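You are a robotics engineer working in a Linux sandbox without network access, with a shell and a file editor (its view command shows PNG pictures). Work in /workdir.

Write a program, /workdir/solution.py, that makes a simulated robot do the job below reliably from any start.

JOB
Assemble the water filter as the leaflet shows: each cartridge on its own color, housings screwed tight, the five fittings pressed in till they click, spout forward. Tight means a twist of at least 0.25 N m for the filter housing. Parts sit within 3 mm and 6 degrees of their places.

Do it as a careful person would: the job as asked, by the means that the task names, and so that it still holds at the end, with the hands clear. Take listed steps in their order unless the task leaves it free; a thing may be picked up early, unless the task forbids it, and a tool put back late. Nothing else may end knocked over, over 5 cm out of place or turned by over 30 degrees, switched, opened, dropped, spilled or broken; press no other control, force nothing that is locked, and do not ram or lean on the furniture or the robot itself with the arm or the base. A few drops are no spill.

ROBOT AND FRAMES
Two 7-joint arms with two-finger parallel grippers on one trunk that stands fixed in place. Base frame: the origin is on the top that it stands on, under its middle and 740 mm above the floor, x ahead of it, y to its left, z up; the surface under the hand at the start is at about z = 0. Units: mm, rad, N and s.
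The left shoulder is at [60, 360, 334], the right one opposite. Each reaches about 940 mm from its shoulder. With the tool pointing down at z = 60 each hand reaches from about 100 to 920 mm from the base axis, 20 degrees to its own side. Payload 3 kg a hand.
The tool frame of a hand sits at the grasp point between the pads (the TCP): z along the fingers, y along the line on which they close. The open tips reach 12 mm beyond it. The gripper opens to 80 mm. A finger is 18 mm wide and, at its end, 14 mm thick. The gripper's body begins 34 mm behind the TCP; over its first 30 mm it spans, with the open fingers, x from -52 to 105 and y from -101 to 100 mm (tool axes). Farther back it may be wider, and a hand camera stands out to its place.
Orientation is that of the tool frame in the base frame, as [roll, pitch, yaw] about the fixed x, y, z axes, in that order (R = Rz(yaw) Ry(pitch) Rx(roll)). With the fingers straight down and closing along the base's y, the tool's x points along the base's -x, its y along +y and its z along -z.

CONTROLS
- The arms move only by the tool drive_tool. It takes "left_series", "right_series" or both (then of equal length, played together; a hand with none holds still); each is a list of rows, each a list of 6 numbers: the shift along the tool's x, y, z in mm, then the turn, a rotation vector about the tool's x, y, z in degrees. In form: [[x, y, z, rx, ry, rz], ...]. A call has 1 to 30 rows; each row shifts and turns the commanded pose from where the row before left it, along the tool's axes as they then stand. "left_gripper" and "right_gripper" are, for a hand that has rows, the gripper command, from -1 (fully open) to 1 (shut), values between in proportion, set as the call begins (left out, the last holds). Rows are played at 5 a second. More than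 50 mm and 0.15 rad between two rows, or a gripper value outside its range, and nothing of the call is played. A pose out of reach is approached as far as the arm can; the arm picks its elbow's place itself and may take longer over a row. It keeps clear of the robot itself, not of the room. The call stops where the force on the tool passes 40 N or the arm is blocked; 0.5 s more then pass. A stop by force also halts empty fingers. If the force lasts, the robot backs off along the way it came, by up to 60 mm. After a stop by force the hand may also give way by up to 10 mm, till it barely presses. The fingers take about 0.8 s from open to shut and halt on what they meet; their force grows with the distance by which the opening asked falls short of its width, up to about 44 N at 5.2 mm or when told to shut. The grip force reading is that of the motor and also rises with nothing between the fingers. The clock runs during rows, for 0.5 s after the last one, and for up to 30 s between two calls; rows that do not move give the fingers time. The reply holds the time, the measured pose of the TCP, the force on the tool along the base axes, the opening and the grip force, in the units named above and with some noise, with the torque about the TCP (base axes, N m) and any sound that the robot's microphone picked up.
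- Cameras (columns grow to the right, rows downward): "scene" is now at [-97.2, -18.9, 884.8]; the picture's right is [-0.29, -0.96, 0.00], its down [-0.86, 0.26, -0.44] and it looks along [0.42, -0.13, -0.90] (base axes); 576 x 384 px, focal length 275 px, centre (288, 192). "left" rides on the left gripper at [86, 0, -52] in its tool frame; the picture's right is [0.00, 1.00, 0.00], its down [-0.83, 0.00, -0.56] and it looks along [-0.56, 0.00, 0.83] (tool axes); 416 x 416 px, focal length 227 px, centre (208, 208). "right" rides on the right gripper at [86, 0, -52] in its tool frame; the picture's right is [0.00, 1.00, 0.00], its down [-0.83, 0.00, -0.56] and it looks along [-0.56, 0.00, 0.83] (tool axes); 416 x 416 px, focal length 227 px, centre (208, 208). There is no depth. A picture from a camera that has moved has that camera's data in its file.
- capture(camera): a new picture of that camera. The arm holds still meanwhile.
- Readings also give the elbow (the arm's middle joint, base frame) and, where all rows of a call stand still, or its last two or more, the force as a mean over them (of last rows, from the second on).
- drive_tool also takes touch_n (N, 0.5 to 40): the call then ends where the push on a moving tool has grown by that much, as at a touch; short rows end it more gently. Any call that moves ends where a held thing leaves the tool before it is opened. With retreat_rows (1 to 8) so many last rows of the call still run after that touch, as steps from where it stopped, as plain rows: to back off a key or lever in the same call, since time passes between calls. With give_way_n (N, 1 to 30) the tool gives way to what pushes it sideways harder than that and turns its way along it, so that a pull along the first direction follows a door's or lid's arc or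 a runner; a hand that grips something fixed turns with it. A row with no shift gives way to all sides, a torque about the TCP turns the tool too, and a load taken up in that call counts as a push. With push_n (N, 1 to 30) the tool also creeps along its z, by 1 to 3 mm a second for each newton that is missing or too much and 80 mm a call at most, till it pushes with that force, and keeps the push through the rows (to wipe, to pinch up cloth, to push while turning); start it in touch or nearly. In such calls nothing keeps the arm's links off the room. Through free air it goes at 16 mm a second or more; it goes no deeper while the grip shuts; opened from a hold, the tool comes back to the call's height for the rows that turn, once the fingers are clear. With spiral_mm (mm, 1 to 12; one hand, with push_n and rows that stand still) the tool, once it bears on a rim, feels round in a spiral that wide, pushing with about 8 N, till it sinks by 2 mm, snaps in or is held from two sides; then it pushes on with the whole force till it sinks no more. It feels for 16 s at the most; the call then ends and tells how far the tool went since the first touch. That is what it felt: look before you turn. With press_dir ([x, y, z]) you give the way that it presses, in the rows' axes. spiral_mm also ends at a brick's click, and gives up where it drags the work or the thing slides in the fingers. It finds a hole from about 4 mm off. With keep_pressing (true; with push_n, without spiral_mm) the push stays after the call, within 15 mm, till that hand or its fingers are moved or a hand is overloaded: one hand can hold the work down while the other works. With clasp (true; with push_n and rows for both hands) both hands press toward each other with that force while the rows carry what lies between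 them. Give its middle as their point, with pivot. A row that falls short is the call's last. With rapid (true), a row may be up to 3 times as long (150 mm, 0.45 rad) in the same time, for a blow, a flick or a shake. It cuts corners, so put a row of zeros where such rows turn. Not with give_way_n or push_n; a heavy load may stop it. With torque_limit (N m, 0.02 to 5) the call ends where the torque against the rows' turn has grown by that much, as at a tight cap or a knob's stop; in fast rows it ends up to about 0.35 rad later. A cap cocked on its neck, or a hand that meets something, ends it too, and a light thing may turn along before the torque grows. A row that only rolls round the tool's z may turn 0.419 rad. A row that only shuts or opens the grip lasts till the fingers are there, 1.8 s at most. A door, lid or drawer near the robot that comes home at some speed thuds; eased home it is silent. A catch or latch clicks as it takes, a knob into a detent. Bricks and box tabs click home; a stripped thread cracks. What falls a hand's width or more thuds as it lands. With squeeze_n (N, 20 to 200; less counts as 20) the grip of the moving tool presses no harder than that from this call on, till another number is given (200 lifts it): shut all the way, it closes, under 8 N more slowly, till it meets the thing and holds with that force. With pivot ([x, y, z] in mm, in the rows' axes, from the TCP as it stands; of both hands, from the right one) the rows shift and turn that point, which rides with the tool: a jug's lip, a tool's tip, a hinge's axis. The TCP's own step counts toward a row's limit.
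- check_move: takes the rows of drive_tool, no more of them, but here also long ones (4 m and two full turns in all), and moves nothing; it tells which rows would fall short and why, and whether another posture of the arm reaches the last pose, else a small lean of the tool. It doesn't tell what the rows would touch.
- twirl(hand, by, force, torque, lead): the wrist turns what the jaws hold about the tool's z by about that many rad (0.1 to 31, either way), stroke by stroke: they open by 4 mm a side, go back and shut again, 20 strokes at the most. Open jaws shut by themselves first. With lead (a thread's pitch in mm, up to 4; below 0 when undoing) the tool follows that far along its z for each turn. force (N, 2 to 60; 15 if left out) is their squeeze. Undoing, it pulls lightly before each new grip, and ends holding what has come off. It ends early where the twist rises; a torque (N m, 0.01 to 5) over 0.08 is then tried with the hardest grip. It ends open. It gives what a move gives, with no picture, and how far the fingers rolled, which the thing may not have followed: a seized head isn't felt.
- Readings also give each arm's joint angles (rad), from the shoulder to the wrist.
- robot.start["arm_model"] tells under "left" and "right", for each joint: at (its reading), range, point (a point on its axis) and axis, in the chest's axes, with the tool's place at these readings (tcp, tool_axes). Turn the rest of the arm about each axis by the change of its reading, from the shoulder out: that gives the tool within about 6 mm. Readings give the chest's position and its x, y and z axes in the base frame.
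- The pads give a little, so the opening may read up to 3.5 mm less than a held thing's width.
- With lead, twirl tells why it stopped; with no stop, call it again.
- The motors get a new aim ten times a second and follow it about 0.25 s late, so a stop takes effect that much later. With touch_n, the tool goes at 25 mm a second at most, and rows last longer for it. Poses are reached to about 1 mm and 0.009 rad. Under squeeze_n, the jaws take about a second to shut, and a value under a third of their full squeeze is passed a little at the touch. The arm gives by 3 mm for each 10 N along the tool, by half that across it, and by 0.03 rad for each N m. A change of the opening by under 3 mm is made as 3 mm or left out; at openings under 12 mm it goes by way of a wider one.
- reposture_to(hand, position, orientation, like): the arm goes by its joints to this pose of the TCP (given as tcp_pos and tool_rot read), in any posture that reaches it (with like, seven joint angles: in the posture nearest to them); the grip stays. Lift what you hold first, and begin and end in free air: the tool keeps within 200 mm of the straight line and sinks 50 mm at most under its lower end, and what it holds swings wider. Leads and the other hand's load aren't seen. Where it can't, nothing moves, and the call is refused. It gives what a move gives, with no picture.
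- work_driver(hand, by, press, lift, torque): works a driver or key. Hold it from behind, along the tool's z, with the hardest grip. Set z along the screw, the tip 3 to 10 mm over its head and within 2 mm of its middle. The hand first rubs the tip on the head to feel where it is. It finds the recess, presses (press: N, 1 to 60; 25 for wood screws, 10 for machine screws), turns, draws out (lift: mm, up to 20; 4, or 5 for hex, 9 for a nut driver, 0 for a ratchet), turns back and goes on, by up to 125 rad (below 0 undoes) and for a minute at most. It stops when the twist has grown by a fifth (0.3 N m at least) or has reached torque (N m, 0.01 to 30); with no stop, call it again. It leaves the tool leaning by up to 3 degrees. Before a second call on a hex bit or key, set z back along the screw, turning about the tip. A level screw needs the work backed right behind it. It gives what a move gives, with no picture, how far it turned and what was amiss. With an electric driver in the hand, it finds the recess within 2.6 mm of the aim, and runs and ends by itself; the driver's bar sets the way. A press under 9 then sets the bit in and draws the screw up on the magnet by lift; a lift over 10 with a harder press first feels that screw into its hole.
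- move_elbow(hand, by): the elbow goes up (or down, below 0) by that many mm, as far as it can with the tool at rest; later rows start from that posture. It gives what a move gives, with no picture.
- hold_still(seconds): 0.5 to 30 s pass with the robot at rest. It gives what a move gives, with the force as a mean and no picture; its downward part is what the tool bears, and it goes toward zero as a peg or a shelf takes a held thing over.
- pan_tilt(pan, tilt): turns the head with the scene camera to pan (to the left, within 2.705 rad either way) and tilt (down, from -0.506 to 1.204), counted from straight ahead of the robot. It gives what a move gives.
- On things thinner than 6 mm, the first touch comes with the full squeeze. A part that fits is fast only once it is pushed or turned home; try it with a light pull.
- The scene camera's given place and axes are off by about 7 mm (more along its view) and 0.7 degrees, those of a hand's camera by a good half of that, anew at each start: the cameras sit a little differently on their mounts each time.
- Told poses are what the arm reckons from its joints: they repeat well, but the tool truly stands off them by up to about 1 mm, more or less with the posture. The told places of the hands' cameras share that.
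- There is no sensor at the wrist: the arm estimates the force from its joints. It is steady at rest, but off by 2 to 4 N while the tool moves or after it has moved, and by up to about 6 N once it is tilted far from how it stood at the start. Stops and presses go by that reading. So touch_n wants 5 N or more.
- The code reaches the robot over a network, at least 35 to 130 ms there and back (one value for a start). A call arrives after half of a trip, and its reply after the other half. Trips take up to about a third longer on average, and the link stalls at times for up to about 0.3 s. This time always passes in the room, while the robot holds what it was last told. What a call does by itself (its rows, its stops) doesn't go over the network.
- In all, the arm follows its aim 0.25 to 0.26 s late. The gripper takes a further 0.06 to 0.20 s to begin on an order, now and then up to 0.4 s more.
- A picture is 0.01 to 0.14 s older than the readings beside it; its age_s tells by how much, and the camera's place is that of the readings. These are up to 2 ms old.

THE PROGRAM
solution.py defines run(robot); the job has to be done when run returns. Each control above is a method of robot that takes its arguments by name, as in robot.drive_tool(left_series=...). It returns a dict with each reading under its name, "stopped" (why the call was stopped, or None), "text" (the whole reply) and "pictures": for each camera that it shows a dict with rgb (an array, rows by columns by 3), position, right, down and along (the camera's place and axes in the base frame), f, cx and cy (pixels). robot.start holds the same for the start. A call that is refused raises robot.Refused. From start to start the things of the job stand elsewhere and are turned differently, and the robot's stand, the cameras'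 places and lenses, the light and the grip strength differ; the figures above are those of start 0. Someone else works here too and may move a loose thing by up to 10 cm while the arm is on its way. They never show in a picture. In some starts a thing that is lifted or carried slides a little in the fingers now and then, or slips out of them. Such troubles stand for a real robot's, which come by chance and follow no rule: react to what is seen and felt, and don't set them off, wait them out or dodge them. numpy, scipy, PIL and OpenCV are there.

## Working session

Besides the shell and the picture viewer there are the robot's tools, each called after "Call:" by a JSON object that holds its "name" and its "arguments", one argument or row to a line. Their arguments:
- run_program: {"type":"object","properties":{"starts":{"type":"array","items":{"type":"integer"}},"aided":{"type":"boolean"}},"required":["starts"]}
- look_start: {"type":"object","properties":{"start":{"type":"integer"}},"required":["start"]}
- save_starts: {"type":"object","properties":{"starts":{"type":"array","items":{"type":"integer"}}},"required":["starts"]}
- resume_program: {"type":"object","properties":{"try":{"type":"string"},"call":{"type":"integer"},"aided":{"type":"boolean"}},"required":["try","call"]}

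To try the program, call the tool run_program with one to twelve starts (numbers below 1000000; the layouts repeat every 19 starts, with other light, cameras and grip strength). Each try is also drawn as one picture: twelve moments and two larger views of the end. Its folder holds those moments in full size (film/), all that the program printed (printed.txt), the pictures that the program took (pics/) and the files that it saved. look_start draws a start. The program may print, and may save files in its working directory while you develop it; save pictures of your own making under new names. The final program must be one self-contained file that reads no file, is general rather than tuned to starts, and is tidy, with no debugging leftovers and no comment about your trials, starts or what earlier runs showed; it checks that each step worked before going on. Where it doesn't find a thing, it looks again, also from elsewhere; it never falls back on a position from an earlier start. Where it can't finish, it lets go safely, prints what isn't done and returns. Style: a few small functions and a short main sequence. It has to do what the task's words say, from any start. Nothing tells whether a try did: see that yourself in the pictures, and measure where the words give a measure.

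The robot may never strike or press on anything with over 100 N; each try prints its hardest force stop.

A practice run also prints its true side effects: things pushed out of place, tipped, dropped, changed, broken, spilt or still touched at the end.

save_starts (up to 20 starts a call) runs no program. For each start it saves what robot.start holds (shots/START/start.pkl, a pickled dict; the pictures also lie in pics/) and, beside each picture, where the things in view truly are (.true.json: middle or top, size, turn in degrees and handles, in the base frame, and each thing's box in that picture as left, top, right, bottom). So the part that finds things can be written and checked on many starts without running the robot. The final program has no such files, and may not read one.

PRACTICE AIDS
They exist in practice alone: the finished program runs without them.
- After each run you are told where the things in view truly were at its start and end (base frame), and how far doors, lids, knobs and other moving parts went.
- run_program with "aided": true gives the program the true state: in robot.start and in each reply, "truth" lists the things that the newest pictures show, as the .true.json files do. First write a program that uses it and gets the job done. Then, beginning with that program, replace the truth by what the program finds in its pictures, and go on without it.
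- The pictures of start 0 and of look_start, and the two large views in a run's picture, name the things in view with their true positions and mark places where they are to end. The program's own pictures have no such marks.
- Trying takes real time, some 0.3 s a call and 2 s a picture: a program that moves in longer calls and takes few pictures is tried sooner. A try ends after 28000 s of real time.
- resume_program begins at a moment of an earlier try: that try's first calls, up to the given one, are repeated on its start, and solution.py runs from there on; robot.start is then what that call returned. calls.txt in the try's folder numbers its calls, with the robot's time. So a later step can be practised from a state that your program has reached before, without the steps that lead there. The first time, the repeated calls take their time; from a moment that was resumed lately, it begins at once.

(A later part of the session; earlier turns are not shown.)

```bash
cd /workdir && cat src/a_geom.py src/b_models.py src/c_kin.py
```

```text
"""Assembles the water filter in the leaflet's order: seal rings, cartridges, housings, fittings, spout.

Every thing has a model made of boxes and cylinders. The models are fitted to the hand cameras'
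pictures, and the same models tell which grasps and arm paths are free. Units: mm, rad, N.
"""
import contextlib
import itertools
from collections import namedtuple

import cv2
import numpy as np
from scipy.sparse.csgraph import dijkstra
from scipy.spatial.transform import Rotation

DEG = np.pi / 180
RNG = np.random.default_rng(0)


class Setback(Exception):
    """A step did not work out; the part is looked for again and the step is planned anew."""


class Refusal(Setback):
    """The robot refused a call, and nothing moved."""


# ---------------------------------------------------------------- geometry

def turn(axis, angle):
    """4x4 rotations about 'x', 'y' or 'z', for one angle or an array of them."""
    i, j = {"x": (1, 2), "y": (2, 0), "z": (0, 1)}[axis]
    T = np.zeros(np.shape(angle) + (4, 4)) + np.eye(4)
    T[..., i, i] = T[..., j, j] = np.cos(angle)
    T[..., j, i] = np.sin(angle)
    T[..., i, j] = -np.sin(angle)
    return T


def shift(x=0.0, y=0.0, z=0.0):
    """4x4 translations, for numbers or arrays."""
    xyz = np.stack(np.broadcast_arrays(x, y, z), -1)
    T = np.zeros(xyz.shape[:-1] + (4, 4)) + np.eye(4)
    T[..., :3, 3] = xyz
    return T


def small_motion(step):
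    """The 4x4 matrix of a shift (step[:3]) and a rotation vector (step[3:])."""
    T = shift(*step[:3])
    T[:3, :3] = Rotation.from_rotvec(step[3:]).as_matrix()
    return T


def difference(a, b):
    """Shift and rotation vector that lead from pose a to pose b, in a's axes."""
    T = inv(a) @ b
    return np.r_[T[:3, 3], Rotation.from_matrix(T[:3, :3]).as_rotvec()]


def apply(T, points):
    return points @ np.swapaxes(T[..., :3, :3], -1, -2) + T[..., None, :3, 3]


def lean(T):
    """Angle between a pose's z and the vertical."""
    return np.arccos(np.clip(T[..., 2, 2], -1, 1))


def heading(T):
    return np.arctan2(T[1, 0], T[0, 0])


def norm(v):
    return np.linalg.norm(v, axis=-1)


def circle(n):
    return np.arange(n) * 2 * np.pi / n


def ramp(value, zero, one):
    return np.clip((value - zero) / (one - zero), 0, 1)


inv = np.linalg.inv
Piece = namedtuple("Piece", "frame half round bore paint")


def box(x, y, z, paint=None, frame=np.eye(4)):
    """A box over the three ranges."""
    span = np.array([x, y, z], float)
    return Piece(frame @ shift(*span.mean(1)), np.ptp(span, axis=1) / 2, False, 0, paint)


def rod(diameter, z, paint=None, frame=np.eye(4), bore=0):
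    """A cylinder or a tube along z."""
    r = diameter / 2
    return box((-r, r), (-r, r), z, paint, frame)._replace(round=True, bore=bore / 2)


def corners(piece):
    """Points whose convex hull is the piece."""
    flat = np.c_[np.cos(circle(32)), np.sin(circle(32))] if piece.round else [(1, 1), (1, -1), (-1, -1), (-1, 1)]
    unit = np.vstack([np.c_[flat, np.full(len(flat), z)] for z in (-1, 1)])
    return apply(piece.frame, unit * piece.half)


def depth_outside(piece, points):
    """Signed distance of points (in the model's frame) from the piece."""
    p = np.abs((points - piece.frame[:3, 3]) @ piece.frame[:3, :3])
    d = p - piece.half
    if piece.round:
        r = norm(p[..., :2])
        d = np.stack([np.maximum(r - piece.half[0], piece.bore - r) if piece.bore else r - piece.half[0], d[..., 2]], -1)
    return norm(np.maximum(d, 0)) + np.minimum(d.max(-1), 0)


def ray_hit(piece, origins, rays):
    """How far along each ray the piece begins; inf where the ray misses it."""
    o, d = (origins - piece.frame[:3, 3]) @ piece.frame[:3, :3], rays @ piece.frame[:3, :3] + 1e-9
    middle, half = -o / d, piece.half / np.abs(d)
    if not piece.round:
        near, far = (middle - half).max(-1), (middle + half).min(-1)
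    else:
        speed = d[..., 0] ** 2 + d[..., 1] ** 2
        closest = -(o[..., 0] * d[..., 0] + o[..., 1] * d[..., 1]) / speed
        miss = (o[..., 0] ** 2 + o[..., 1] ** 2) / speed - closest ** 2
        outer, inner = (np.sqrt(np.maximum(r ** 2 / speed - miss, 0)) for r in (piece.half[0], piece.bore))
        near = np.maximum(closest - outer, middle[..., 2] - half[..., 2])
        far = np.minimum(closest + outer, middle[..., 2] + half[..., 2])
        near = np.where(np.abs(near - closest) < inner, closest + inner, near)
    return np.where((near < far) & (near > 0), near, np.inf)


def edges(piece, spacing):
    """Points on a piece's sharp edges, and the edges' directions there."""
    points = []
    if piece.round:
        for r in {piece.half[0], piece.bore} - {0}:
            points += [((r * np.cos(a), r * np.sin(a), z), (-np.sin(a), np.cos(a), 0))
                       for a in circle(int(max(6 * r / spacing, min(2 * r, 18)))) for z in (-piece.half[2], piece.half[2])]
    else:
        for i in range(3):
            points += [(np.roll((t, u, v), i) * piece.half, np.eye(3)[i])
                       for t in spread(2 * piece.half[i] / spacing) for u in (-1, 1) for v in (-1, 1)]
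    points = np.array(points) @ piece.frame[:3, :3].T
    points[:, 0] += piece.frame[:3, 3]
    return points


def spread(count):
    """About that many numbers, evenly spread between -1 and 1."""
    count = int(count + 0.7)
    return (2 * np.arange(count) + 1) / max(count, 1) - 1


class Model:
    """The shape of a thing: painted pieces for the cameras, and the hull that the hands keep off.

    key is the paint to look for first, leans are the angles from upright at which the thing can rest,
    headings the ways in which it may be turned when it stands, and askew further turns to look for.
    """

    def __init__(self, pieces, hull=None, key=None, leans=(0,), headings=(0,), askew=()):
        self.pieces, self.hull, self.key = pieces, hull or pieces, key
        self.points = np.vstack([corners(p) for p in self.hull])
        self.low, self.high = self.points.min(0), self.points.max(0)
        self.middle = (self.low + self.high) / 2
        self.radius = norm(self.points - self.middle).max()
        self.spacing = self.radius / 9
        self.edges = np.vstack([edges(p, self.spacing) for p in pieces])
        self.round = len(headings) == 1
        self.leans = np.array(leans) * DEG
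        self.rests = np.array([turn("z", a) @ turn("x", b) for b in self.leans
                               for a in (circle(30) if np.sin(b) > 0.1 else headings)]
                              + [turn("z", a) @ tilted for tilted in askew for a in circle(20)])

    def set_down(self, turns, spots):
        """Poses with these turns that have the middle over the spots and the lowest point at their height."""
        points = apply(turns, self.points - self.middle)
        return shift(spots[..., 0], spots[..., 1], spots[..., 2] - points[..., 2].min(-1)) @ turns @ shift(*-self.middle)

    def distance(self, pose, balls, limit=40.0):
        """How far balls (..., 4: centre and radius) are from the thing at this pose, up to limit."""
        result = np.full(balls.shape[:-1], limit)
        local = (balls[..., :3] - pose[:3, 3]) @ pose[:3, :3]
        near = np.maximum(self.low - local, local - self.high).max(-1) < balls[..., 3] + limit
        if near.any():
            local, radii = local[near], balls[..., 3][near]
            result[near] = np.minimum(limit, np.min([depth_outside(p, local) for p in self.hull], 0) - radii)
        return result


def move_balls(T, balls):
    centres = apply(T, balls[:, :3])
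    return np.concatenate([centres, np.broadcast_to(balls[:, 3:], centres.shape[:-1] + (1,))], -1)


def ball_grid(xs, ys, zs, radius):
    return np.array([(x, y, z, radius) for x in xs for y in ys for z in zs], float)


def cheapest_path(cost, true_cost, patience):
    """The cheapest path from node 0 to node 1, or None.

    cost holds a guess for each edge (0: no edge); true_cost is asked only for edges on promising paths.
    """
    known = np.zeros(cost.shape, bool)
    for _ in range(patience):
        lengths, previous = dijkstra(cost, directed=False, indices=1, return_predecessors=True)
        if np.isinf(lengths[0]):
            break
        path = [0]
        while path[-1] != 1:
            path.append(previous[path[-1]])
        for a, b in zip(path, path[1:]):
            if not known[a, b]:
                guess, known[a, b], known[b, a] = max(cost[a, b], cost[b, a]), True, True
                cost[a, b] = cost[b, a] = true_cost(a, b)
                if not 0 < cost[a, b] <= guess:
                    break
        else:
            return path
    return None


# ---------------------------------------------------------------- the things
# A part's z is up when it is assembled, and its origin is the middle of its lower end.

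BASE_TOP, PORT_TOP, NECK_TOP, PEG_TOP, STEM = 39.2, 52.2, 53.8, 63.0, 11.3
NECKS = {"white": (30, 86), "black": (30, 0), "green": (30, -86)}
PORTS = {"blue": (-44, 108), "brass": (-44, 52), "red": (-44, -4), "black": (-44, -56), "white": (-44, -108)}
SQUARE = np.arange(-45, 46, 7.5) * DEG


def base_model():
    skin = (BASE_TOP, BASE_TOP + 0.2)
    hull = [box((-67.5, 67.5), (-129.5, 129.5), (0, BASE_TOP), "gray")]
    hull += [rod(46.8, (BASE_TOP, NECK_TOP), paint, shift(*at), bore=42) for paint, at in NECKS.items()]
    hull += [rod(12, (BASE_TOP, PEG_TOP), paint, shift(*at)) for paint, at in NECKS.items()]
    hull += [rod(20, (BASE_TOP, PORT_TOP), paint, shift(*at), bore=11) for paint, at in PORTS.items()]
    floors = [rod(size, skin, paint, shift(*at)) for size, places in ((42, NECKS), (11, PORTS)) for paint, at in places.items()]
    labels = [box((-42.2, -35.4), (-16, 16), skin, paint, shift(*at)) for paint, at in NECKS.items()]
    return Model(hull + floors + labels, hull, "green", headings=SQUARE)


def spout_model():
    arch = [rod(8.6, (-5.5, 5.5), "chrome", shift(-26, 0, 90.5) @ turn("y", -a) @ shift(26)) for a in np.arange(11.25, 180, 22.5) * DEG]
    pipe = [rod(9.6, (0, STEM), "white"), rod(19.4, (STEM, 38.5), "white"), rod(8.6, (38.5, 90.5), "chrome"),
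            rod(8.6, (77, 90.5), "chrome", shift(-52))]
    return Model(pipe + arch, key="white", leans=(0, 90, 270), headings=circle(30))


def cartridge_model(paint):
    return Model([rod(37.3, (0.3, 77.7), paint, bore=13), rod(13, (3, 75), "black")], [rod(37.5, (0, 78))], paint, (0, 90))


SLAB = box((-165, 165), (-140, 140), (0, 10), "gray")
BASE = base_model()
RIB_BOARD = Model([SLAB] + [box((-141.5, -68.5), (y - 7, y + 7), (10, 18), "wood") for y in (-90, 0, 90)], key="gray", headings=SQUARE)
BAR_TOP, PEG_HOLES = 25.5, [(-35.2, -84), (-35.2, 76), (-115, -84), (-115, -4), (-115, 76)]
BARS = [box((x - 14, x + 14), (-110, 111), (10, BAR_TOP), "wood") for x in (-35.2, -115)]
PEG_BOARD = Model([SLAB] + BARS + [rod(10.6, (BAR_TOP, BAR_TOP + 0.2), "black", shift(*at)) for at in PEG_HOLES], [SLAB] + BARS,
                  "gray", headings=SQUARE)
LEAFLET_FACE = box((0, 2), (-210.5, 210.5), (0, 297), "paper", shift(-96, 0, 6) @ turn("y", 30 * DEG))
LEAFLET = Model([LEAFLET_FACE], [LEAFLET_FACE, box((-97, 97), (-212, 212), (0, 10)), box((20, 97), (-212, 212), (0, 200))],
                "paper", headings=SQUARE)
RING = Model([rod(58.8, (0.8, 4.2), "red", bore=48.8)], [rod(58.8, (0, 5), bore=48.8)], "red")
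HOUSING = Model([rod(56.5, (0.3, 14), "blue", bore=50.4), rod(55.3, (14, 82), "glass", bore=50.4), rod(56.5, (82, 87), "blue"),
                 rod(35, (87, 104.6), "blue")], [rod(57, (0, 88)), rod(35.5, (88, 105))], "blue", (0, 90, 180))
SIDEWAYS = shift(z=30.5) @ turn("y", np.pi / 2)
ELBOW = Model([rod(10, (0, STEM), "white"), rod(18, (STEM, 39.8), "blue"), rod(16.2, (0, 22.4), "blue", SIDEWAYS),
               rod(12.6, (22.4, 25.2), "white", SIDEWAYS)], key="blue", leans=(0, 90, 180, 270), headings=circle(30),
              askew=[turn("x", np.pi / 2) @ turn("z", roll * DEG) for roll in (45, 90, 135)])
GAUGE = Model([rod(9.5, (0, STEM), "brass"), rod(14.2, (STEM, 19.8), "brass"), rod(37.7, (19.8, 34.2), "brass"),
               rod(34.7, (34.2, 34.5), "white")], key="brass", leans=(0, 55, 90, 180))
STOPPER = Model([rod(9.6, (0, STEM), "red"), rod(18, (STEM, 26.8), "red"), rod(21.7, (26.8, 31.7), "red")], key="red", leans=(0, 82, 180))
KNOB = Model([rod(9.5, (0, STEM), "gloss"), rod(17.5, (STEM, 15.6), "gloss"), rod(29.2, (15.6, 31.2), "gloss")], key="black",
             leans=(0, 90, 180))
SPOUT = spout_model()
FITTINGS = (ELBOW, GAUGE, STOPPER, KNOB, SPOUT)
CARTRIDGES = {paint: cartridge_model(paint) for paint in NECKS}
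POLE = Model([rod(120, (0, 110)), box((0, 88), (-60, 60), (0, 110)), rod(56, (0, 1000)), box((-180, 60), (-90, 90), (800, 1000))])
PEDESTAL = Model([rod(172, (0, 40)), rod(140, (0, 250)), box((-160, 0), (-95, 95), (0, 130))])


# ---------------------------------------------------------------- the arms and hands
# Figures are those of the right arm, stretched straight up, from its shoulder; the left is its mirror image.

JOINT_AXES = "zyzyzyz"
JOINT_POINTS = np.array([(0, 0, 0), (0, 0, 0), (0, 0, 316), (82.5, 0, 316), (0, 0, 700), (0, 0, 700), (-88, 0, 807)])
TOOL_AT_ZERO = shift(-88, 0, 907)
JOINT_LOW = np.array([-2.862, -1.727, -2.862, 0.105, -2.862, -0.575, -3.647])
JOINT_HIGH = np.array([2.862, 1.727, 2.862, 3.036, 2.862, 3.124, 2.076])
JOINT_WEIGHT = np.array([1.2, 1.2, 1.0, 1.0, 0.7, 0.7, 0.5])
PARKED = np.array([0.45, -0.4, -1.3, 1.6, 0.0, 1.6, -0.4])
LINK_BALLS = {
    1: [(0, 55, 0, 62), (0, -55, 0, 62), (0, 0, 100, 62), (0, 0, 170, 60)],
    2: [(0, 0, 235, 60), (45, 25, 285, 60), (82, 55, 316, 56)],
    3: [(82, -55, 316, 56), (45, -25, 350, 60), (0, 0, 410, 60)],
    4: [(0, 0, 470, 58), (0, 35, 520, 52), (0, 70, 570, 42), (0, 85, 620, 38), (0, 65, 665, 50), (0, 65, 700, 58)],
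    5: [(0, 0, 700, 52), (-45, 0, 700, 52), (-88, 0, 680, 50), (-88, 0, 725, 48)],
    6: [(-88, 0, 760, 48), (-88, 0, 785, 47), (-88, -65, 775, 30)],
}
LINK_BALLS = {link: np.array(balls, float) for link, balls in LINK_BALLS.items()}
PALM_BALLS = np.vstack([
    ball_grid((-13, 13), np.linspace(-94, 94, 17), [-41], 8), ball_grid((-14, 14), np.linspace(-85, 85, 9), [-62], 18),
    ball_grid([0], np.linspace(-72, 72, 7), [-88], 32), ball_grid((-46, -36), (-14, 0, 14), (-46, -61, -76), 9),
    [(90, 0, -61, 20), (92, 9, -55, 10), (92, -9, -55, 10), (65, 0, -69, 13), (45, 0, -76, 13)]])
CAMERA_MOUNT = shift(86, 0, -52) @ turn("y", -34.2 * DEG) @ turn("z", np.pi / 2)
DOWN = turn("y", np.pi)


def finger_pieces(opening):
    """The two fingers, each as its tip, its slanted middle and its root."""
    y = opening / 2
    return [box((-9.5, 9.5), (y + a, y + b), z, frame=turn("z", side)) for side in (0, np.pi)
            for a, b, z in ((0, 14, (-9, 12)), (6, 22, (-22, -9)), (10, 27, (-40, -22)))]


def hand_balls(opening):
    """Balls and points that outline the hand at this opening, in the tool's frame."""
    y = opening / 2
    finger = np.vstack([ball_grid((-9, 0, 9), (y, y + 7, y + 14), (12, 5, -2, -9), 0),
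                        ball_grid((-4, 4), [y + 14], [-17], 8), ball_grid((-3, 3), [y + 18], [-28], 9)])
    return np.vstack([finger, finger * (1, -1, 1, 1), PALM_BALLS])


def body_balls(model):
    """Balls that fill a model, for when it is carried."""
    balls = []
    for piece in model.hull:
        r, h = max(piece.half[:2]), piece.half[2]
        along = np.linspace(-1, 1, int(2 * h / r) + 2) * max(h - 0.6 * r, 0)
        balls.append(move_balls(piece.frame, ball_grid([0], [0], along, 1.15 * r)))
    return np.vstack(balls)


class Kinematics:
    """Forward and inverse kinematics of one arm, for many postures at once."""

    def __init__(self, side):
        self.mirror = np.diag([1.0, -1.0 if side == "left" else 1.0, 1.0, 1.0])
        self.shoulder = self.mirror @ shift(60, -360, 334)

    def links(self, q):
        frames, T = [], self.shoulder
        for j, (axis, point) in enumerate(zip(JOINT_AXES, JOINT_POINTS)):
            step = turn(axis, q[..., j])
            step[..., :3, 3] = point - step[..., :3, :3] @ point
            T = T @ step
            frames.append(T)
        return frames

    def tool(self, q):
        return self.links(q)[-1] @ TOOL_AT_ZERO @ self.mirror

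    def balls(self, q, hand):
        """Balls round the links and round the hand (given in the tool's frame), in the base frame."""
        frames = self.links(q)
        arm = np.concatenate([move_balls(frames[link], balls) for link, balls in LINK_BALLS.items()], -2)
        return arm, move_balls(frames[-1] @ TOOL_AT_ZERO @ self.mirror, hand)

    def postures(self, pose, spare=0.14):
        """Postures that reach a tool pose and stay off the joints' limits, swept over the last joint."""
        T = inv(self.shoulder) @ pose @ self.mirror
        q7 = np.tile(np.arange(JOINT_LOW[6] + spare, JOINT_HIGH[6] - spare, 0.04), 2)
        R6 = T[:3, :3] @ turn("z", -q7)[:, :3, :3]
        v = -np.einsum("nji,nj->ni", R6, T[:3, 3] + R6 @ (88, 0, -207))
        upper, fore = np.hypot(82.5, 316), np.hypot(82.5, 384)
        with np.errstate(invalid="ignore"):
            q4 = np.arccos(((v ** 2).sum(1) - upper ** 2 - fore ** 2) / (2 * upper * fore))
            q4 += np.arctan2(82.5, 316) + np.arctan2(82.5, 384)
            u = turn("y", -q4)[:, :3, :3] @ (-82.5, 0, -316) + (82.5, 0, -384)
            branch = np.repeat([1, -1], len(q7) // 2)
            q6 = branch * np.arccos(u[:, 2] / np.hypot(v[:, 0], v[:, 2])) - np.arctan2(v[:, 0], v[:, 2])
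        w = np.einsum("nij,nj->ni", turn("y", q6)[:, :3, :3], v)
        q5 = np.arctan2(0, u[:, 0]) - np.arctan2(w[:, 1], w[:, 0])
        R3 = R6 @ (turn("y", -q6) @ turn("z", -q5) @ turn("y", -q4))[:, :3, :3]
        q1, q2, q3 = np.arctan2(R3[:, 1, 2], R3[:, 0, 2]), lean(R3), np.arctan2(R3[:, 2, 1], -R3[:, 2, 0])
        q = np.c_[q1, q2, q3, q4, q5, q6, q7]
        q = np.vstack([q, q * (1, -1, 1, 1, 1, 1, 1) + (np.pi, 0, np.pi, 0, 0, 0, 0)])
        centre = (JOINT_LOW + JOINT_HIGH) / 2
        q = (q - centre + np.pi) % (2 * np.pi) - np.pi + centre
        return q[(joint_room(q) > spare) & (np.abs(q[:, 2]) < 2.1)]

    def follow(self, q, poses):
        """The postures that the arm takes from q on along a row of tool poses, as far as it can reach them."""
        way, nudges = [], np.vstack([np.zeros(7), np.eye(7) * 1e-4])
        for pose in poses:
            for _ in range(5):
                T = inv(self.tool(q + nudges)) @ pose
                error = np.c_[T[:, :3, 3], 300 * Rotation.from_matrix(T[:, :3, :3]).as_rotvec()]
                if norm(error[0]) < 0.3:
                    break
                J = (error[0] - error[1:]).T / 1e-4
                q = q + J.T @ np.linalg.solve(J @ J.T + 25 * np.eye(6), error[0])
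            if norm(error[0]) > 1 or joint_room(q) < 0.06:
                break
            way.append(q)
        return np.array(way).reshape(-1, 7)


def joint_room(q):
    return np.minimum(q - JOINT_LOW, JOINT_HIGH - q).min(-1)


def effort(a, b):
    return norm((a - b) * JOINT_WEIGHT)


def strain(q):
    """How awkward a posture is: near a joint's limit, twisted, or stretched out."""
    return 6 * np.maximum(0, 0.4 - joint_room(q)) + 0.4 * q[..., 2] ** 2 + 4 * np.maximum(0, 0.95 - q[..., 3])
```

```bash
cd /workdir && cat src/e_robot.py
```

```text
# ---------------------------------------------------------------- moving the arms

class Thing:
    def __init__(self, name, model, pose=None):
        self.name, self.model, self.pose = name, model, pose

    def middle(self):
        return apply(self.pose, self.model.middle[None])[0]


class Cell:
    """The robot with its latest readings, and everything that is known to stand around it."""

    def __init__(self, robot):
        self.robot, self.reply, self.clicks = robot, robot.start, 0
        self.arms = [Arm(self, side) for side in ("left", "right")]
        self.all = [Thing("pole", POLE, shift())] + [Thing("pedestal", PEDESTAL, shift(60, y)) for y in (360, -360)]
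        self.base, self.peg_board = Thing("filter base", BASE), Thing("peg board", PEG_BOARD)

    @property
    def things(self):
        """The things whose places are known."""
        return [thing for thing in self.all if thing.pose is not None]

    @contextlib.contextmanager
    def supposing(self, poses):
        """Take things to be at other poses for a while."""
        real = {thing: thing.pose for thing in poses}
        try:
            for thing, pose in poses.items():
                thing.pose = pose
            yield
        finally:
            for thing, pose in real.items():
                thing.pose = pose

    def seat(self, part):
        return self.base.pose @ part.place

    def peg_holes(self):
        return [self.peg_board.pose @ shift(*at, BAR_TOP - STEM) for at in PEG_HOLES]

    def call(self, control, **arguments):
        try:
            self.reply = getattr(self.robot, control)(**arguments)
        except self.robot.Refused as refusal:
            raise Refusal(f"{control} was refused: {refusal}")
        self.clicks += any(sound in self.reply["text"] for sound in ("snap", "click"))
        for arm in (arm for arm in self.arms if arm.held):
            arm.held.pose = arm.pose @ arm.in_hand
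            if arm.read("opening") < 1 or "left the tool" in self.reply["text"]:
                arm.drop()
                raise Setback("it slipped out of the fingers")
        return self.reply

    def distance(self, balls, skip=()):
        """How far each ball is from the table and the things on it."""
        skip = list(skip) + [arm.held for arm in self.arms]
        gaps = [t.model.distance(t.pose, balls) for t in self.things if t not in skip]
        return np.min(gaps + [balls[..., 2] - balls[..., 3]], 0)


def ball_gap(a, b):
    return (norm(a[..., :, None, :3] - b[..., None, :, :3]) - a[..., :, None, 3] - b[..., None, :, 3]).min((-1, -2))


def straight(a, b, step=20.0, angle=0.1):
    """Poses along the straight line from a to b, a itself left out."""
    d = difference(a, b)
    n = int(max(norm(d[:3]) / step, norm(d[3:]) / angle)) + 1
    return [a @ small_motion(d * i / n) for i in range(1, n + 1)]


class Arm:
    def __init__(self, cell, side):
        self.cell, self.side, self.kin = cell, side, Kinematics(side)
        self.camera_error = np.zeros(6)
        self.held, self.in_hand = None, None    # the part in the hand, and its pose in the tool's frame
        self.ceiling = 0.0                      # the height from which the hand last came down

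    def read(self, name):
        return np.array(self.cell.reply[f"{self.side}_{name}"], float)

    @property
    def q(self):
        return self.read("joint angles")

    @property
    def pose(self):
        T = shift(*self.read("tcp_pos"))
        T[:3, :3] = Rotation.from_euler("xyz", self.read("tool_rot")).as_matrix()
        return T

    @property
    def other(self):
        return next(arm for arm in self.cell.arms if arm is not self)

    def outline(self):
        hand = hand_balls(self.read("opening"))
        return np.vstack([hand, move_balls(self.in_hand, self.held.kind.balls)]) if self.held else hand

    def room(self, q, hand, other_q=PARKED, skip=()):
        """The free room round the links and round the hand, for each posture."""
        links, hand = self.kin.balls(q, hand)
        fixed = np.vstack(self.other.kin.balls(other_q, PALM_BALLS[::4]))
        ends = np.concatenate([links[..., 14:, :], hand[..., ::3, :]], -2)
        robot = np.minimum(np.minimum(ball_gap(links, fixed), ball_gap(ends, fixed) - 20), ball_gap(ends, links[..., :7, :]))
        return np.minimum(self.cell.distance(links[..., 3:, :], skip).min(-1), robot), self.cell.distance(hand, skip).min(-1)

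    def way_is_free(self, a, b, hand):
        """Whether the joints can go straight from a to b. The room asked for grows away from the two ends."""
        way = np.linspace(a, b, int(effort(a, b) / 0.04) + 3)
        tcp = self.kin.tool(way)[:, :3, 3]
        room = np.minimum(*self.room(way, hand, self.other.q))
        needed = np.minimum(*(room[end] + np.maximum(norm(tcp - tcp[end]) - 30, 0) / 12 for end in (0, -1)))
        return (room > np.minimum(needed, 26) - 4).all()

    def way_out(self, q, hand):
        """Postures that lead from q up into the open, in growing steps."""
        way = [q]
        for step in (0.02, 0.03, 0.05, 0.07, 0.1, 0.15, 0.2):
            near = np.clip(way[-1] + RNG.normal(0, step, (80, 7)), JOINT_LOW + 0.11, JOINT_HIGH - 0.11)
            room = np.minimum(*self.room(near, hand, self.other.q))
            way.append(near[(room + self.kin.tool(near)[:, 2, 3] / 10 - 3 * strain(near)).argmax()])
        return way[1:]

    def route(self, goal):
        """Postures to pass through on a free way to the goal."""
        hand = self.outline()
        if self.way_is_free(self.q, goal, hand):
            return [goal]
        for scatter in (0.3, 0.3, 0.6):
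            ends = np.array([self.q, goal, PARKED] + self.way_out(self.q, hand) + self.way_out(goal, hand))
            blends = ends[RNG.integers(len(ends), size=(300, 2))].mean(1) + RNG.normal(0, scatter, (300, 7))
            blends = blends[(np.minimum(*self.room(blends, hand, self.other.q)) > 26) & (joint_room(blends) > 0.1)]
            nodes = np.vstack([ends, blends[:50]])
            cost = effort(nodes[:, None], nodes) + 0.6
            path = cheapest_path(cost, lambda a, b: cost[a, b] * self.way_is_free(nodes[a], nodes[b], hand), 400)
            if path:
                return nodes[path[1:]]
        raise Setback("there is no free way for the arm")

    def swing(self, goal):
        """Move the joints straight to a posture, in two halves where the tool would swing wide or low."""
        way = np.linspace(self.q, goal, 21)
        poses = self.kin.tool(way)
        tcp = poses[:, :3, 3]
        if norm(tcp - np.linspace(tcp[0], tcp[-1], 21)).max() > 170 or tcp[:, 2].min() < min(tcp[[0, -1], 2]) - 35:
            return self.swing(way[10]) and self.swing(goal)
        try:
            arrived = not self.cell.call("reposture_to", hand=self.side, position=tcp[-1].tolist(), like=goal.tolist(),
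                                         orientation=Rotation.from_matrix(poses[-1, :3, :3]).as_euler("xyz").tolist())["stopped"]
        except Refusal:
            if effort(way[0], goal) > 0.5:
                return self.swing(way[10]) and self.swing(goal)
            arrived = self.slide(poses[10], touch_n=15) and self.slide(poses[-1], touch_n=15)
        if not arrived:
            raise Setback("the arm was stopped on its way")
        links = self.kin.balls(np.array([self.q, goal]), PALM_BALLS)[0]
        return norm(links[0] - links[1])[2:].max() < 90

    def travel(self, goal):
        """Go to a posture through free air, with the other arm parked."""
        self.ceiling = 0.0
        if goal is not PARKED and effort(self.other.q, PARKED) > 0.4:
            self.other.travel(PARKED)
        for _ in range(3):
            if all(self.swing(q) for q in self.route(goal)):
                return
        raise Setback("the arm does not take the planned posture")

    def rows(self, rows, opening=None, **options):
        if opening is not None:
            options[f"{self.side}_gripper"] = float(1 - opening / 40)
        return self.cell.call("drive_tool", **{f"{self.side}_series": np.asarray(rows, float).tolist()}, **options)

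    def slide(self, goal, step=25.0, **options):
        """Move the tool along a straight line. Returns False if it was stopped on the way."""
        poses = [self.pose] + straight(self.pose, goal, step)
        rows = [difference(a, b) / (1, 1, 1, DEG, DEG, DEG) for a, b in zip(poses, poses[1:])]
        return not any(self.rows(rows[i:i + 30], **options)["stopped"] for i in range(0, len(rows), 30))

    def grip(self, opening, **options):
        self.rows(np.zeros((2, 6)), opening, **options)
        return self.read("opening")

    def carry(self, part, in_hand):
        self.held, self.in_hand, part.pose = part, in_hand, self.pose @ in_hand

    def drop(self):
        """Take the held part to lie under where it was last."""
        part, self.held = self.held, None
        spot = part.middle()[:2]
        part.pose = part.model.set_down(np.eye(4), np.r_[spot, floor_under(spot[None], self.cell.things)])

    def let_go(self, opening):
        self.held = None
        self.grip(opening)

    def capture(self):
        return View(self.cell.robot.capture(camera=self.side)["pictures"][self.side], self)
```

```bash
cd /workdir && cat src/f_plan.py src/g_look.py
```

```text
# ---------------------------------------------------------------- planning how a part gets to its seat

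Grip = namedtuple("Grip", "frame width play cost upright")   # upright: fit for putting the part onto a peg or into a hole
Hold = namedtuple("Hold", "cost arm grip tool rise q")       # q: the posture at rise mm above the tool's pose
Stop = namedtuple("Stop", "pose cost fixture")               # fixture: the thing that takes the part, if it is not set down
TIP_ROOM, LAST_RESORT = 2.0, 2.0


def tip_reach(tilt):
    """How far the finger tips reach below the TCP when the hand leans about its closing line."""
    return 12 * abs(np.cos(tilt)) + 9 * abs(np.sin(tilt))


def side_grips(width, height, tilts, cost=0.0, upright=True, lying=np.inf, top=np.inf, frame=np.eye(4), play=10):
    """Grips across a part at a height, with the hand leaning from the part's axis by the tilts, to either side.

    lying is the height of the axis when the part lies, top the part's length: with them the grips are
    moved so that the tips clear the table when the part lies or stands on its head.
    """
    grips = []
    for tilt in sorted({sign * t * DEG for t in tilts for sign in (1, -1)}):
        aside = max(tip_reach(np.pi / 2 - tilt) + TIP_ROOM - lying, 0) * (abs(tilt) > 35 * DEG)
        z = min(height, top - tip_reach(tilt) - TIP_ROOM) if abs(tilt) > 115 * DEG else height
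        grips.append(Grip(frame @ shift(np.sign(tilt) * aside, 0, z) @ turn("y", tilt) @ DOWN, width, play,
                          cost + 0.5 * min(abs(tilt), 1.5), upright and abs(tilt) < 80 * DEG))
    return grips


def end_grips(model, lying, rolls=(0,)):
    """Grips from end to end of a lying fitting."""
    return [Grip(shift(z=model.middle[2]) @ turn("z", roll) @ shift(max(tip_reach(tilt) + TIP_ROOM + 1 - lying, 0)) @ turn("z", tilt)
                 @ turn("x", flip) @ turn("y", -np.pi / 2), model.high[2], 10, LAST_RESORT, False)
            for roll in rolls for flip in (np.pi / 2, -np.pi / 2) for tilt in np.radians((-40, -20, 0, 20, 40))]


def pinches(part, floor):
    """Grips from any side on a small part as it lies, good enough to get it out of a tight spot."""
    body = apply(part.pose, np.vstack([move_balls(p.frame, ball_grid([0], [0], p.half[2] * spread(5), 0))[:, :3] for p in part.model.hull]))
    grips = []
    for yaw in circle(24):
        across = shift(*np.median(body, 0)[:2]) @ turn("z", yaw)
        points = apply(inv(across) @ part.pose, part.model.points)
        low, high = points[:, 1].min(), points[:, 1].max()
        for tilt, raised in itertools.product(np.radians((-30, 0, 30)), (0, 4, 9)):
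            tool = across @ shift(0, (low + high) / 2, floor + tip_reach(tilt) + TIP_ROOM + raised) @ turn("y", tilt) @ DOWN
            grips.append(Grip(inv(part.pose) @ tool, high - low, 6, 2 * LAST_RESORT + raised / 2 + (high - low) / 10, False))
    return grips


def fitting_grips(model, lying, head, neck):
    """The grips of a round fitting; head and neck are each a width and a height."""
    return (side_grips(*head, ANY_TILT, lying=lying, top=model.high[2])
            + side_grips(*neck, (60, 75, 90, 110, 130), LAST_RESORT, False, lying) + end_grips(model, lying))


class Kind:
    """How a kind of part is handled.

    stops are the leans at which it may be set down, each with its risk; above is how high over its seat
    the hand takes it before it is screwed on or let go, and rim how much higher it may get caught.
    """

    def __init__(self, model, grips, stops, above=0.0, rim=STEM, reversible=False):
        self.model, self.above, self.rim, self.balls = model, above, rim, body_balls(model)
        self.stops = [(turn("x", angle * DEG), risk) for angle, risk in stops.items()]
        self.grips = grips + [grip._replace(play=5, cost=grip.cost + LAST_RESORT) for grip in grips]
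        self.symmetries = turn("z", circle(24 if model.round else 1))
        if reversible:
            self.symmetries = np.vstack([self.symmetries, shift(z=model.high[2]) @ turn("x", np.pi) @ self.symmetries])


ANY_TILT = (0, 10, 20, 32, 45, 60, 75, 90, 110, 135, 149)
RING_KIND = Kind(RING, [grip for tilt, tips, cost in ((0, 1, 0), (20, -1.5, 1), (35, -2, 1.5), (15, 1, 1.5), (35, 1, 3)) for side in (1, -1) for grip in
                        side_grips(5, tip_reach(tilt * DEG) + tips, [tilt], cost, frame=shift(y=26.9 * side), play=7)], {0: 0}, 17.5, 0)
HOUSING_KIND = Kind(HOUSING, side_grips(35, 103, [0]) + side_grips(35, 105, (25, 45, 55), 1.0, False) + side_grips(35, 101, (75, 90), 1.0, False)
                    + side_grips(56, 79, (45, 55), 0, False) + side_grips(56, 70, (70, 90), 0, False, 11)
                    + side_grips(56, 25, (110,), 0, False, 11) + side_grips(56, 9, [130], 0, False), {0: 0, 90: 1}, 6, 3.3)
CARTRIDGE_KINDS = {paint: Kind(model, side_grips(37.3, 63, (0, 15, 30)) + side_grips(37.3, 63, (45, 60, 75, 90), upright=False),
                               {0: 0, 90: 1}, 0, PEG_TOP - BASE_TOP, True) for paint, model in CARTRIDGES.items()}
GAUGE_KIND = Kind(GAUGE, fitting_grips(GAUGE, 19, (37.7, 30), (37.7, 20)), {55: 0, 90: 1, 103: 2})
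KNOB_KIND = Kind(KNOB, fitting_grips(KNOB, 14.6, (29.2, 26), (29.2, 15)), {90: 0, 104: 1})
STOPPER_KIND = Kind(STOPPER, fitting_grips(STOPPER, 9, (21.7, 28), (18, 14)), {82: 0, 104: 1})
ELBOW_KIND = Kind(ELBOW, [grip for a in (np.pi / 2, -np.pi / 2)
                          for grip in side_grips(34.2, 30.5, ANY_TILT, lying=9, top=39.8, frame=shift(8.1) @ turn("z", a))]
                  + [grip for a in (0, np.pi) for grip in side_grips(18, 30.5, (45, 60, 90), LAST_RESORT, lying=9, frame=turn("z", a))]
                  + [grip for a in circle(12) for grip in side_grips(18, 11, (65, 90, 115), LAST_RESORT, False, 9, frame=turn("z", a))]
                  + end_grips(ELBOW, 9, circle(12)), {90: 0, 270: 0, 104: 1, 256: 1})
SPOUT_KIND = Kind(SPOUT, [grip for a in (0, np.pi) for grip in side_grips(8.6, 94, (0, 15, 30), frame=turn("z", a))]
                  + [grip for a in circle(4) for grip in side_grips(19.4, 28, (60, 75, 90, 110), 1.0, lying=9.7, frame=turn("z", a))],
                  {90: 3, 270: 3})


class Part(Thing):
    def __init__(self, name, kind, place):
        super().__init__(name, kind.model)
        self.kind, self.place = kind, place     # place: its seat in the frame of the filter base
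        self.fast = self.done = False           # felt to be home, and also seen there
        self.failures = []                      # tool poses at which handling it has gone wrong


def find_hold(arm, part, grip, pose):
    """The best way for an arm to come straight down to a grip on the part at this pose, or None."""
    cell, hand = arm.cell, hand_balls(grip.width + grip.play)
    tools = pose @ part.kind.symmetries @ grip.frame
    tools = tools[(lean(tools) > 95 * DEG) & (move_balls(tools, hand) @ (0, 0, 1, -1) > 0.5).all(-1)]
    if not len(tools) or norm(pose[:3, 3] - arm.kin.shoulder[:3, 3]) > 950:
        return None
    balls = move_balls(shift(z=np.array([0, 6, 20, 45])[:, None]) @ tools, hand)
    room = cell.distance(balls, [part]).min(-1)
    free = (room.min(0) > 0.3) & (part.model.distance(pose, balls).min((0, 2)) > 0.3)
    options = []
    for tool, gap in zip(tools[free], room[1:, free].min(0)):
        q = arm.kin.postures(tool, 0.09)
        cost = strain(q) + 3 * ramp(gap, 8, 0) + 2.5 * sum(norm(difference(tool, f) / (20, 20, 20, 0.4, 0.4, 0.4)) < 1 for f in part.failures)
        options += [(cost[i], tool, q[i]) for i in np.argsort(cost)[:24:3]]
    options = sorted(options, key=lambda option: option[0])[:60]
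    if not options:
        return None
    room = arm.room(np.array([q for _, _, q in options]), hand[:1], skip=[part])[0]
    options = [(cost + 2 * ramp(gap, 35, 10), tool, q) for (cost, tool, q), gap in zip(options, room) if gap > 10]
    load = np.vstack([hand, move_balls(inv(grip.frame), part.kind.balls)])
    for cost, tool, q in sorted(options, key=lambda option: option[0])[:6]:
        rises = np.arange(40, 170, 15)
        balls = move_balls(shift(z=rises) @ tool, load)
        clear = np.minimum(cell.distance(balls, [part]).min(-1), part.model.distance(pose, balls[:, :len(hand)]).min(-1)) > 15
        rises = np.r_[20, rises[:clear.argmax() + 1]]
        way = arm.kin.follow(q, shift(z=rises) @ tool)
        if clear.any() and len(way) == len(rises) and (gap := arm.room(way, hand[:1], skip=[part])[0].min()) > 10:
            return Hold(cost + strain(way[-1]) / 2 + 6 * ramp(gap, 28, 12), arm, grip, tool, rises[-1], way[-1])
    return None


def free_spots(cell, part, count=14):
    """Level spots with room for the part and for a hand, as (x, y, z) with a cost each."""
    spots = np.mgrid[110:720:10, -590:600:10].reshape(2, -1).T + (0, cell.base.pose[1, 3])
    floor = floor_under(spots, cell.things).reshape(61, -1)
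    steps = cv2.morphologyEx(floor, cv2.MORPH_GRADIENT, np.ones((3, 3))) > 1
    low, tall = ((cell.distance(np.c_[spots, np.full((len(spots), 2), (z, 0))], [part]) < gap).reshape(floor.shape) for z, gap in ((16, 4.5), (80, 9)))
    low[-1] = low[:, 0] = low[:, -1] = True
    level, room, hand_room = (10 * cv2.distanceTransform(np.uint8(~mask), cv2.DIST_L2, 5).ravel() for mask in (steps, low, tall))
    cost = 2 * ramp(room - part.model.radius, 70, 15) + 3 * ramp(hand_room, 190, 80) + norm(spots - cell.base.pose[:2, 3]) / 400
    cost += sum(2 * ramp(norm(spots - arm.kin.shoulder[:2, 3]), 330, 200) for arm in cell.arms)
    cost[(level < 0.8 * part.model.radius + 8) | (room < part.model.radius + 15)] = np.inf
    found = []
    while len(found) < count and np.isfinite(cost.min()):
        best = cost.argmin()
        found.append((np.r_[spots[best], floor.flat[best]], cost[best]))
        cost[norm(spots - spots[best]) < 70] = np.inf
    return found


def stopovers(cell, part, turns):
    """Where the part can be left to be gripped anew: on free spots in these turns, and a fitting also in the peg board."""
    stops = [Stop(pose, cost + risk, None) for spot, cost in free_spots(cell, part) for rest, risk in turns for pose in
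             part.model.set_down(turn("z", circle(1 if part.model.round and rest[2, 2] > 0.99 else 8)) @ rest, spot)]
    for hole in cell.peg_holes() if part.model in FITTINGS else []:
        if cell.distance(move_balls(hole, ball_grid([0], [0], [25], 5)), [part, cell.peg_board]) > 15:
            stops += [Stop(hole @ turn("z", a), 1.5, cell.peg_board) for a in circle(1 if part.model.round else 12)]
    return stops


def first_move(cell, part, stops, grips, exits=None):
    """The first move on the cheapest way from stops[0] to stops[1]: the holds at its two ends, and the stop that it leads to.

    The graph's nodes are the stops and the ways of holding the part; each hold is an edge between the two.
    With exits, the way may end at any of the further stops, at those costs.
    """
    poses, n, holds = np.array([stop.pose for stop in stops]), len(stops), {}
    holders = [(arm, grip) for arm in cell.arms for grip in grips]
    risks, fixtures = np.array([stop.cost for stop in stops]), np.array([stop.fixture is not None for stop in stops])
    floors = floor_under(poses[:, :2, 3], cell.things) * ~fixtures

    def true_cost(a, b):
        i, j = min(a, b), max(a, b)
        if j < n:
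            return exits[j - 2]
        if (i, j) not in holds:
            holds[i, j] = find_hold(holders[j - n][0], part, holders[j - n][1], poses[i])
        return 2 + holds[i, j].cost + (holds[i, j].grip.cost + risks[i]) / 2 if holds[i, j] else 0

    cost = np.zeros((n + len(holders),) * 2)
    for j, (arm, grip) in enumerate(holders, n):
        if grip.cost < LAST_RESORT or true_cost(0, j):
            up = np.einsum("pi,sij->psj", poses[:, 2], part.kind.symmetries @ grip.frame)
            hand = hand_balls(grip.width + grip.play)
            lowest = (up[..., :3] @ hand[:, :3].T + up[..., 3:] - hand[:, 3]).min(-1)
            away = norm(poses[:, :2, 3] - arm.kin.shoulder[:2, 3])
            possible = ((lowest > floors[:, None]) & (up[..., 2] < -0.1)).any(1) & (away < 850) & (grip.upright | ~fixtures)
            cost[:n, j] = possible * (3 + (grip.cost + risks) / 2 + ramp(np.abs(away - 520), 120, 300))
            cost[0, j], cost[1, j] = true_cost(0, j), exits is None and cost[1, j] and true_cost(1, j)
    if exits is not None:
        cost[1, 2:n] = exits
    path = cheapest_path(cost, true_cost, 800)
    if not path:
        raise Setback("no way of gripping it was found")
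    return holds[0, path[1]], holds[path[2], path[1]], stops[path[2]]


def plan(cell, part):
    """The next move that takes the part toward its seat."""
    ends = [Stop(part.pose, 0, None), Stop(shift(z=part.kind.above) @ cell.seat(part), 0, cell.base)]
    return first_move(cell, part, ends + stopovers(cell, part, part.kind.stops), part.kind.grips)


def plan_aside(cell, part, space):
    """A move that takes the part out of a space (given as balls) to a free place."""
    stops = stopovers(cell, part, part.kind.stops if part.model is SPOUT else [(shift(*-part.pose[:3, 3]) @ part.pose, 0)])
    gaps = np.array([part.model.distance(stop.pose, space).min() for stop in stops])
    floor = apply(part.pose, part.model.points)[:, 2].min()
    grips = part.kind.grips + (pinches(part, floor) if part.model.radius < 30 else [])
    return first_move(cell, part, [Stop(part.pose, 0, None)] * 2 + stops, grips, (gaps > 12) * (0.1 + 4 * ramp(gaps, 40, 12)))


def space_of(hold):
    """Balls round the arm and the hand as they come down to a hold."""
    links, hand = hold.arm.kin.balls(hold.q, hand_balls(hold.grip.width + hold.grip.play))
    return np.vstack([np.vstack([links, hand]) - (0, 0, drop, 0) for drop in np.linspace(0, hold.rise, 4)])


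# ---------------------------------------------------------------- finding things

FOUND = 0.2         # the least match at which a thing counts as seen


def camera_pose(point, yaw, slant, distance):
    """The tool pose from which the hand's camera looks at a point, at a slant from the vertical."""
    return shift(*point) @ turn("z", yaw) @ turn("y", np.pi - slant) @ turn("z", np.pi / 2) @ shift(z=-distance) @ inv(CAMERA_MOUNT)


def take_picture(cell, choices):
    """Take a picture from the best of some (cost, arm, tool pose) that is free and in reach."""
    options = []
    for cost, arm, tool in sorted(choices, key=lambda choice: choice[0])[:150]:
        q = arm.kin.postures(tool, 0.15)
        costs = cost + strain(q) + effort(q, arm.q) / 2 + (effort(arm.other.q, PARKED) > 0.4)
        options += [(costs[i], arm, q[i]) for i in np.argsort(costs)[:12:4]]
    free = (option for option in sorted(options, key=lambda option: option[0]) if min(option[1].room(option[2], option[1].outline())) > 22)
    for _, arm, q in itertools.islice(free, 0, 16, 4):
        with contextlib.suppress(Setback):
            arm.travel(q)
            return arm.capture()
    raise Setback("there is no free place to look from")


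def look(cell, thing, distance, slants, arms=None):
    """Pictures of a thing from different sides, one for each slant (in degrees)."""
    point, views = thing.middle(), []
    for wanted in slants:
        choices = []
        for yaw, off, further in itertools.product(circle(12), (0, -15, -30), (0, 60)):
            tool = camera_pose(point, yaw, (wanted + off) * DEG, distance + further)
            if cell.distance(move_balls(tool, PALM_BALLS[::3])).min() > 22:
                ray = (tool @ CAMERA_MOUNT)[:3, 3] - point
                sight = cell.distance(np.c_[point + np.linspace(0.07, 1, 24)[:, None] * ray, np.zeros(24)], [thing]).min()
                alike = sum(ramp(-ray @ view.camera[:3, 2] / norm(ray), 0.5, 1) for view in views)
                choices += [(5 * ramp(sight, 10, -2) + 6 * alike - off / 12 + further / 60, arm, tool) for arm in arms or cell.arms]
        views.append(take_picture(cell, choices))
    return views


def survey(cell):
    """Pictures of the whole table from high up."""
    views = []
    for arm in sorted(cell.arms, key=lambda arm: -effort(arm.q, PARKED)):
        for y in np.sign(arm.kin.shoulder[1, 3]) * np.array([80, 300, 520]):
            choices = [(abs(yaw) + up / 50, arm, camera_pose((415, y, 0), yaw, 13 * DEG, 480 + up)) for yaw in (0, -0.5, 0.5) for up in (0, 50)]
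            views.append(take_picture(cell, choices))
    return views


def best_place(cell, thing, views, extent=None):
    """How well and where the pictures show a thing: near its last place or, with extent, anywhere that far round it."""
    model = thing.model
    others = [other for other in cell.things if other is not thing and not (thing is cell.base and getattr(other, "done", False))]
    centre = thing.middle() if thing.pose is not None else np.array([390, 0 if cell.base.pose is None else cell.base.pose[1, 3]])
    best = (0, None)
    if isinstance(thing, Part):
        places = [cell.seat(thing)] + (cell.peg_holes() if model in FITTINGS else [])
        places = [place for place in places if (extent or norm(place[:2, 3] - centre[:2]) < model.radius)
                  and overlap(model, place, [other for other in others if isinstance(other, Part)]) < 3]
        if places:
            score, pose = search_at(model, views, others, places)
            best = (score + 0.2 * (score > FOUND / 2) * (thing.fast or (model is SPOUT and score > FOUND)), pose)
    if extent:
        return search(model, views, others, centre, extent, best)
    return search_near(model, views, others, centre, higher(best, polish(model, thing.pose, views, others, 4)))


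def locate(cell, thing):
    """Find a thing anew and closely: where it was, else round about, else anywhere on the table."""
    radius = thing.model.radius
    for extent in (None, (170, 170), (400, 1200)):
        if extent and (thing.pose is not None or extent[0] > 200):
            views = look(cell, thing, 330 + radius, (20, 20)) if extent[0] < 200 else survey(cell)
            score, pose = best_place(cell, thing, views, extent)
            if score < FOUND:
                continue
            thing.pose = pose
        if thing.pose is not None:
            views = look(cell, thing, 125 + 1.2 * radius, (50, 50, 25)[:3 if thing.model in FITTINGS else 2])
            score, pose = best_place(cell, thing, views)
            if score > FOUND:
                thing.pose = squared(thing.model, pose)
                return
    raise Setback("it was not found")


def squared(model, pose):
    """The same pose of a round model, turned about its axis so that its y is level."""
    return pose @ turn("z", np.arctan2(pose[2, 1], pose[2, 0])) if model.round and np.sin(lean(pose)) > 0.05 else pose


def heading_error(cell, part):
    return 0.0 if part.model.round else heading(inv(cell.seat(part)) @ part.pose)


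def in_seat(cell, part):
    """Whether a part stands in its seat, though perhaps not yet home."""
    T = inv(cell.seat(part)) @ part.pose
    x, y, z = apply(T, part.model.middle[None])[0] - apply(turn("z", heading(T)), part.model.middle[None])[0]
    upright = lean(T) < 8 * DEG or (part.model in CARTRIDGES.values() and lean(T) > 172 * DEG)
    return upright and np.hypot(x, y) < 6 and z < 4 + part.kind.rim / 2 + 6 * (part.model is HOUSING)


def find_parts(cell, views):
    """Find all the parts that are still loose, the big ones first."""
    loose = [thing for thing in cell.all if isinstance(thing, Part) and not thing.fast]
    for part in loose:
        part.pose = None
    for part in sorted(loose, key=lambda part: -part.model.radius * (part.model is not SPOUT)):
        score, pose = best_place(cell, part, views, (330, 640))
        part.pose = pose if score > FOUND else None


def look_over(cell):
    """Look at the whole table again: at the base with what is on it, at the peg board and at the loose parts."""
    views = survey(cell)
    for thing in (cell.base, cell.peg_board):
        score, pose = best_place(cell, thing, views, (130, 130))
        thing.pose = pose if score > FOUND / 2 else thing.pose
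    for part in (thing for thing in cell.all if isinstance(thing, Part) and thing.fast):
        part.pose = cell.seat(part)
    find_parts(cell, views)


def take_stock(cell, parts):
    """Find everything on the table, and calibrate the hands' cameras on the filter base."""
    unseen = Thing("unseen things", Model([box((150, 760), (-700, 700), (0, 140)), box((480, 760), (-450, 450), (0, 262))]))
    furniture = [cell.base, cell.peg_board, Thing("rib board", RIB_BOARD), Thing("leaflet", LEAFLET)]
    cell.all += [unseen] + furniture + parts
    with cell.supposing({unseen: shift()}):
        views = survey(cell)
    for thing in furniture:
        score, thing.pose = best_place(cell, thing, views, (330, 640))
        if score < FOUND:
            raise Setback(f"the {thing.name} was not found")
        if thing is cell.base:
            with cell.supposing({unseen: shift()}):
                close = [view for arm in cell.arms for view in look(cell, thing, 260, (40, 40, 40), [arm])]
            thing.pose = fit(BASE, thing.pose, views + close, (10, 6, 3, 2, 1, 1), FLAT, arms=cell.arms)
            for view in views:
                view.mask_hand()
    find_parts(cell, views)
```

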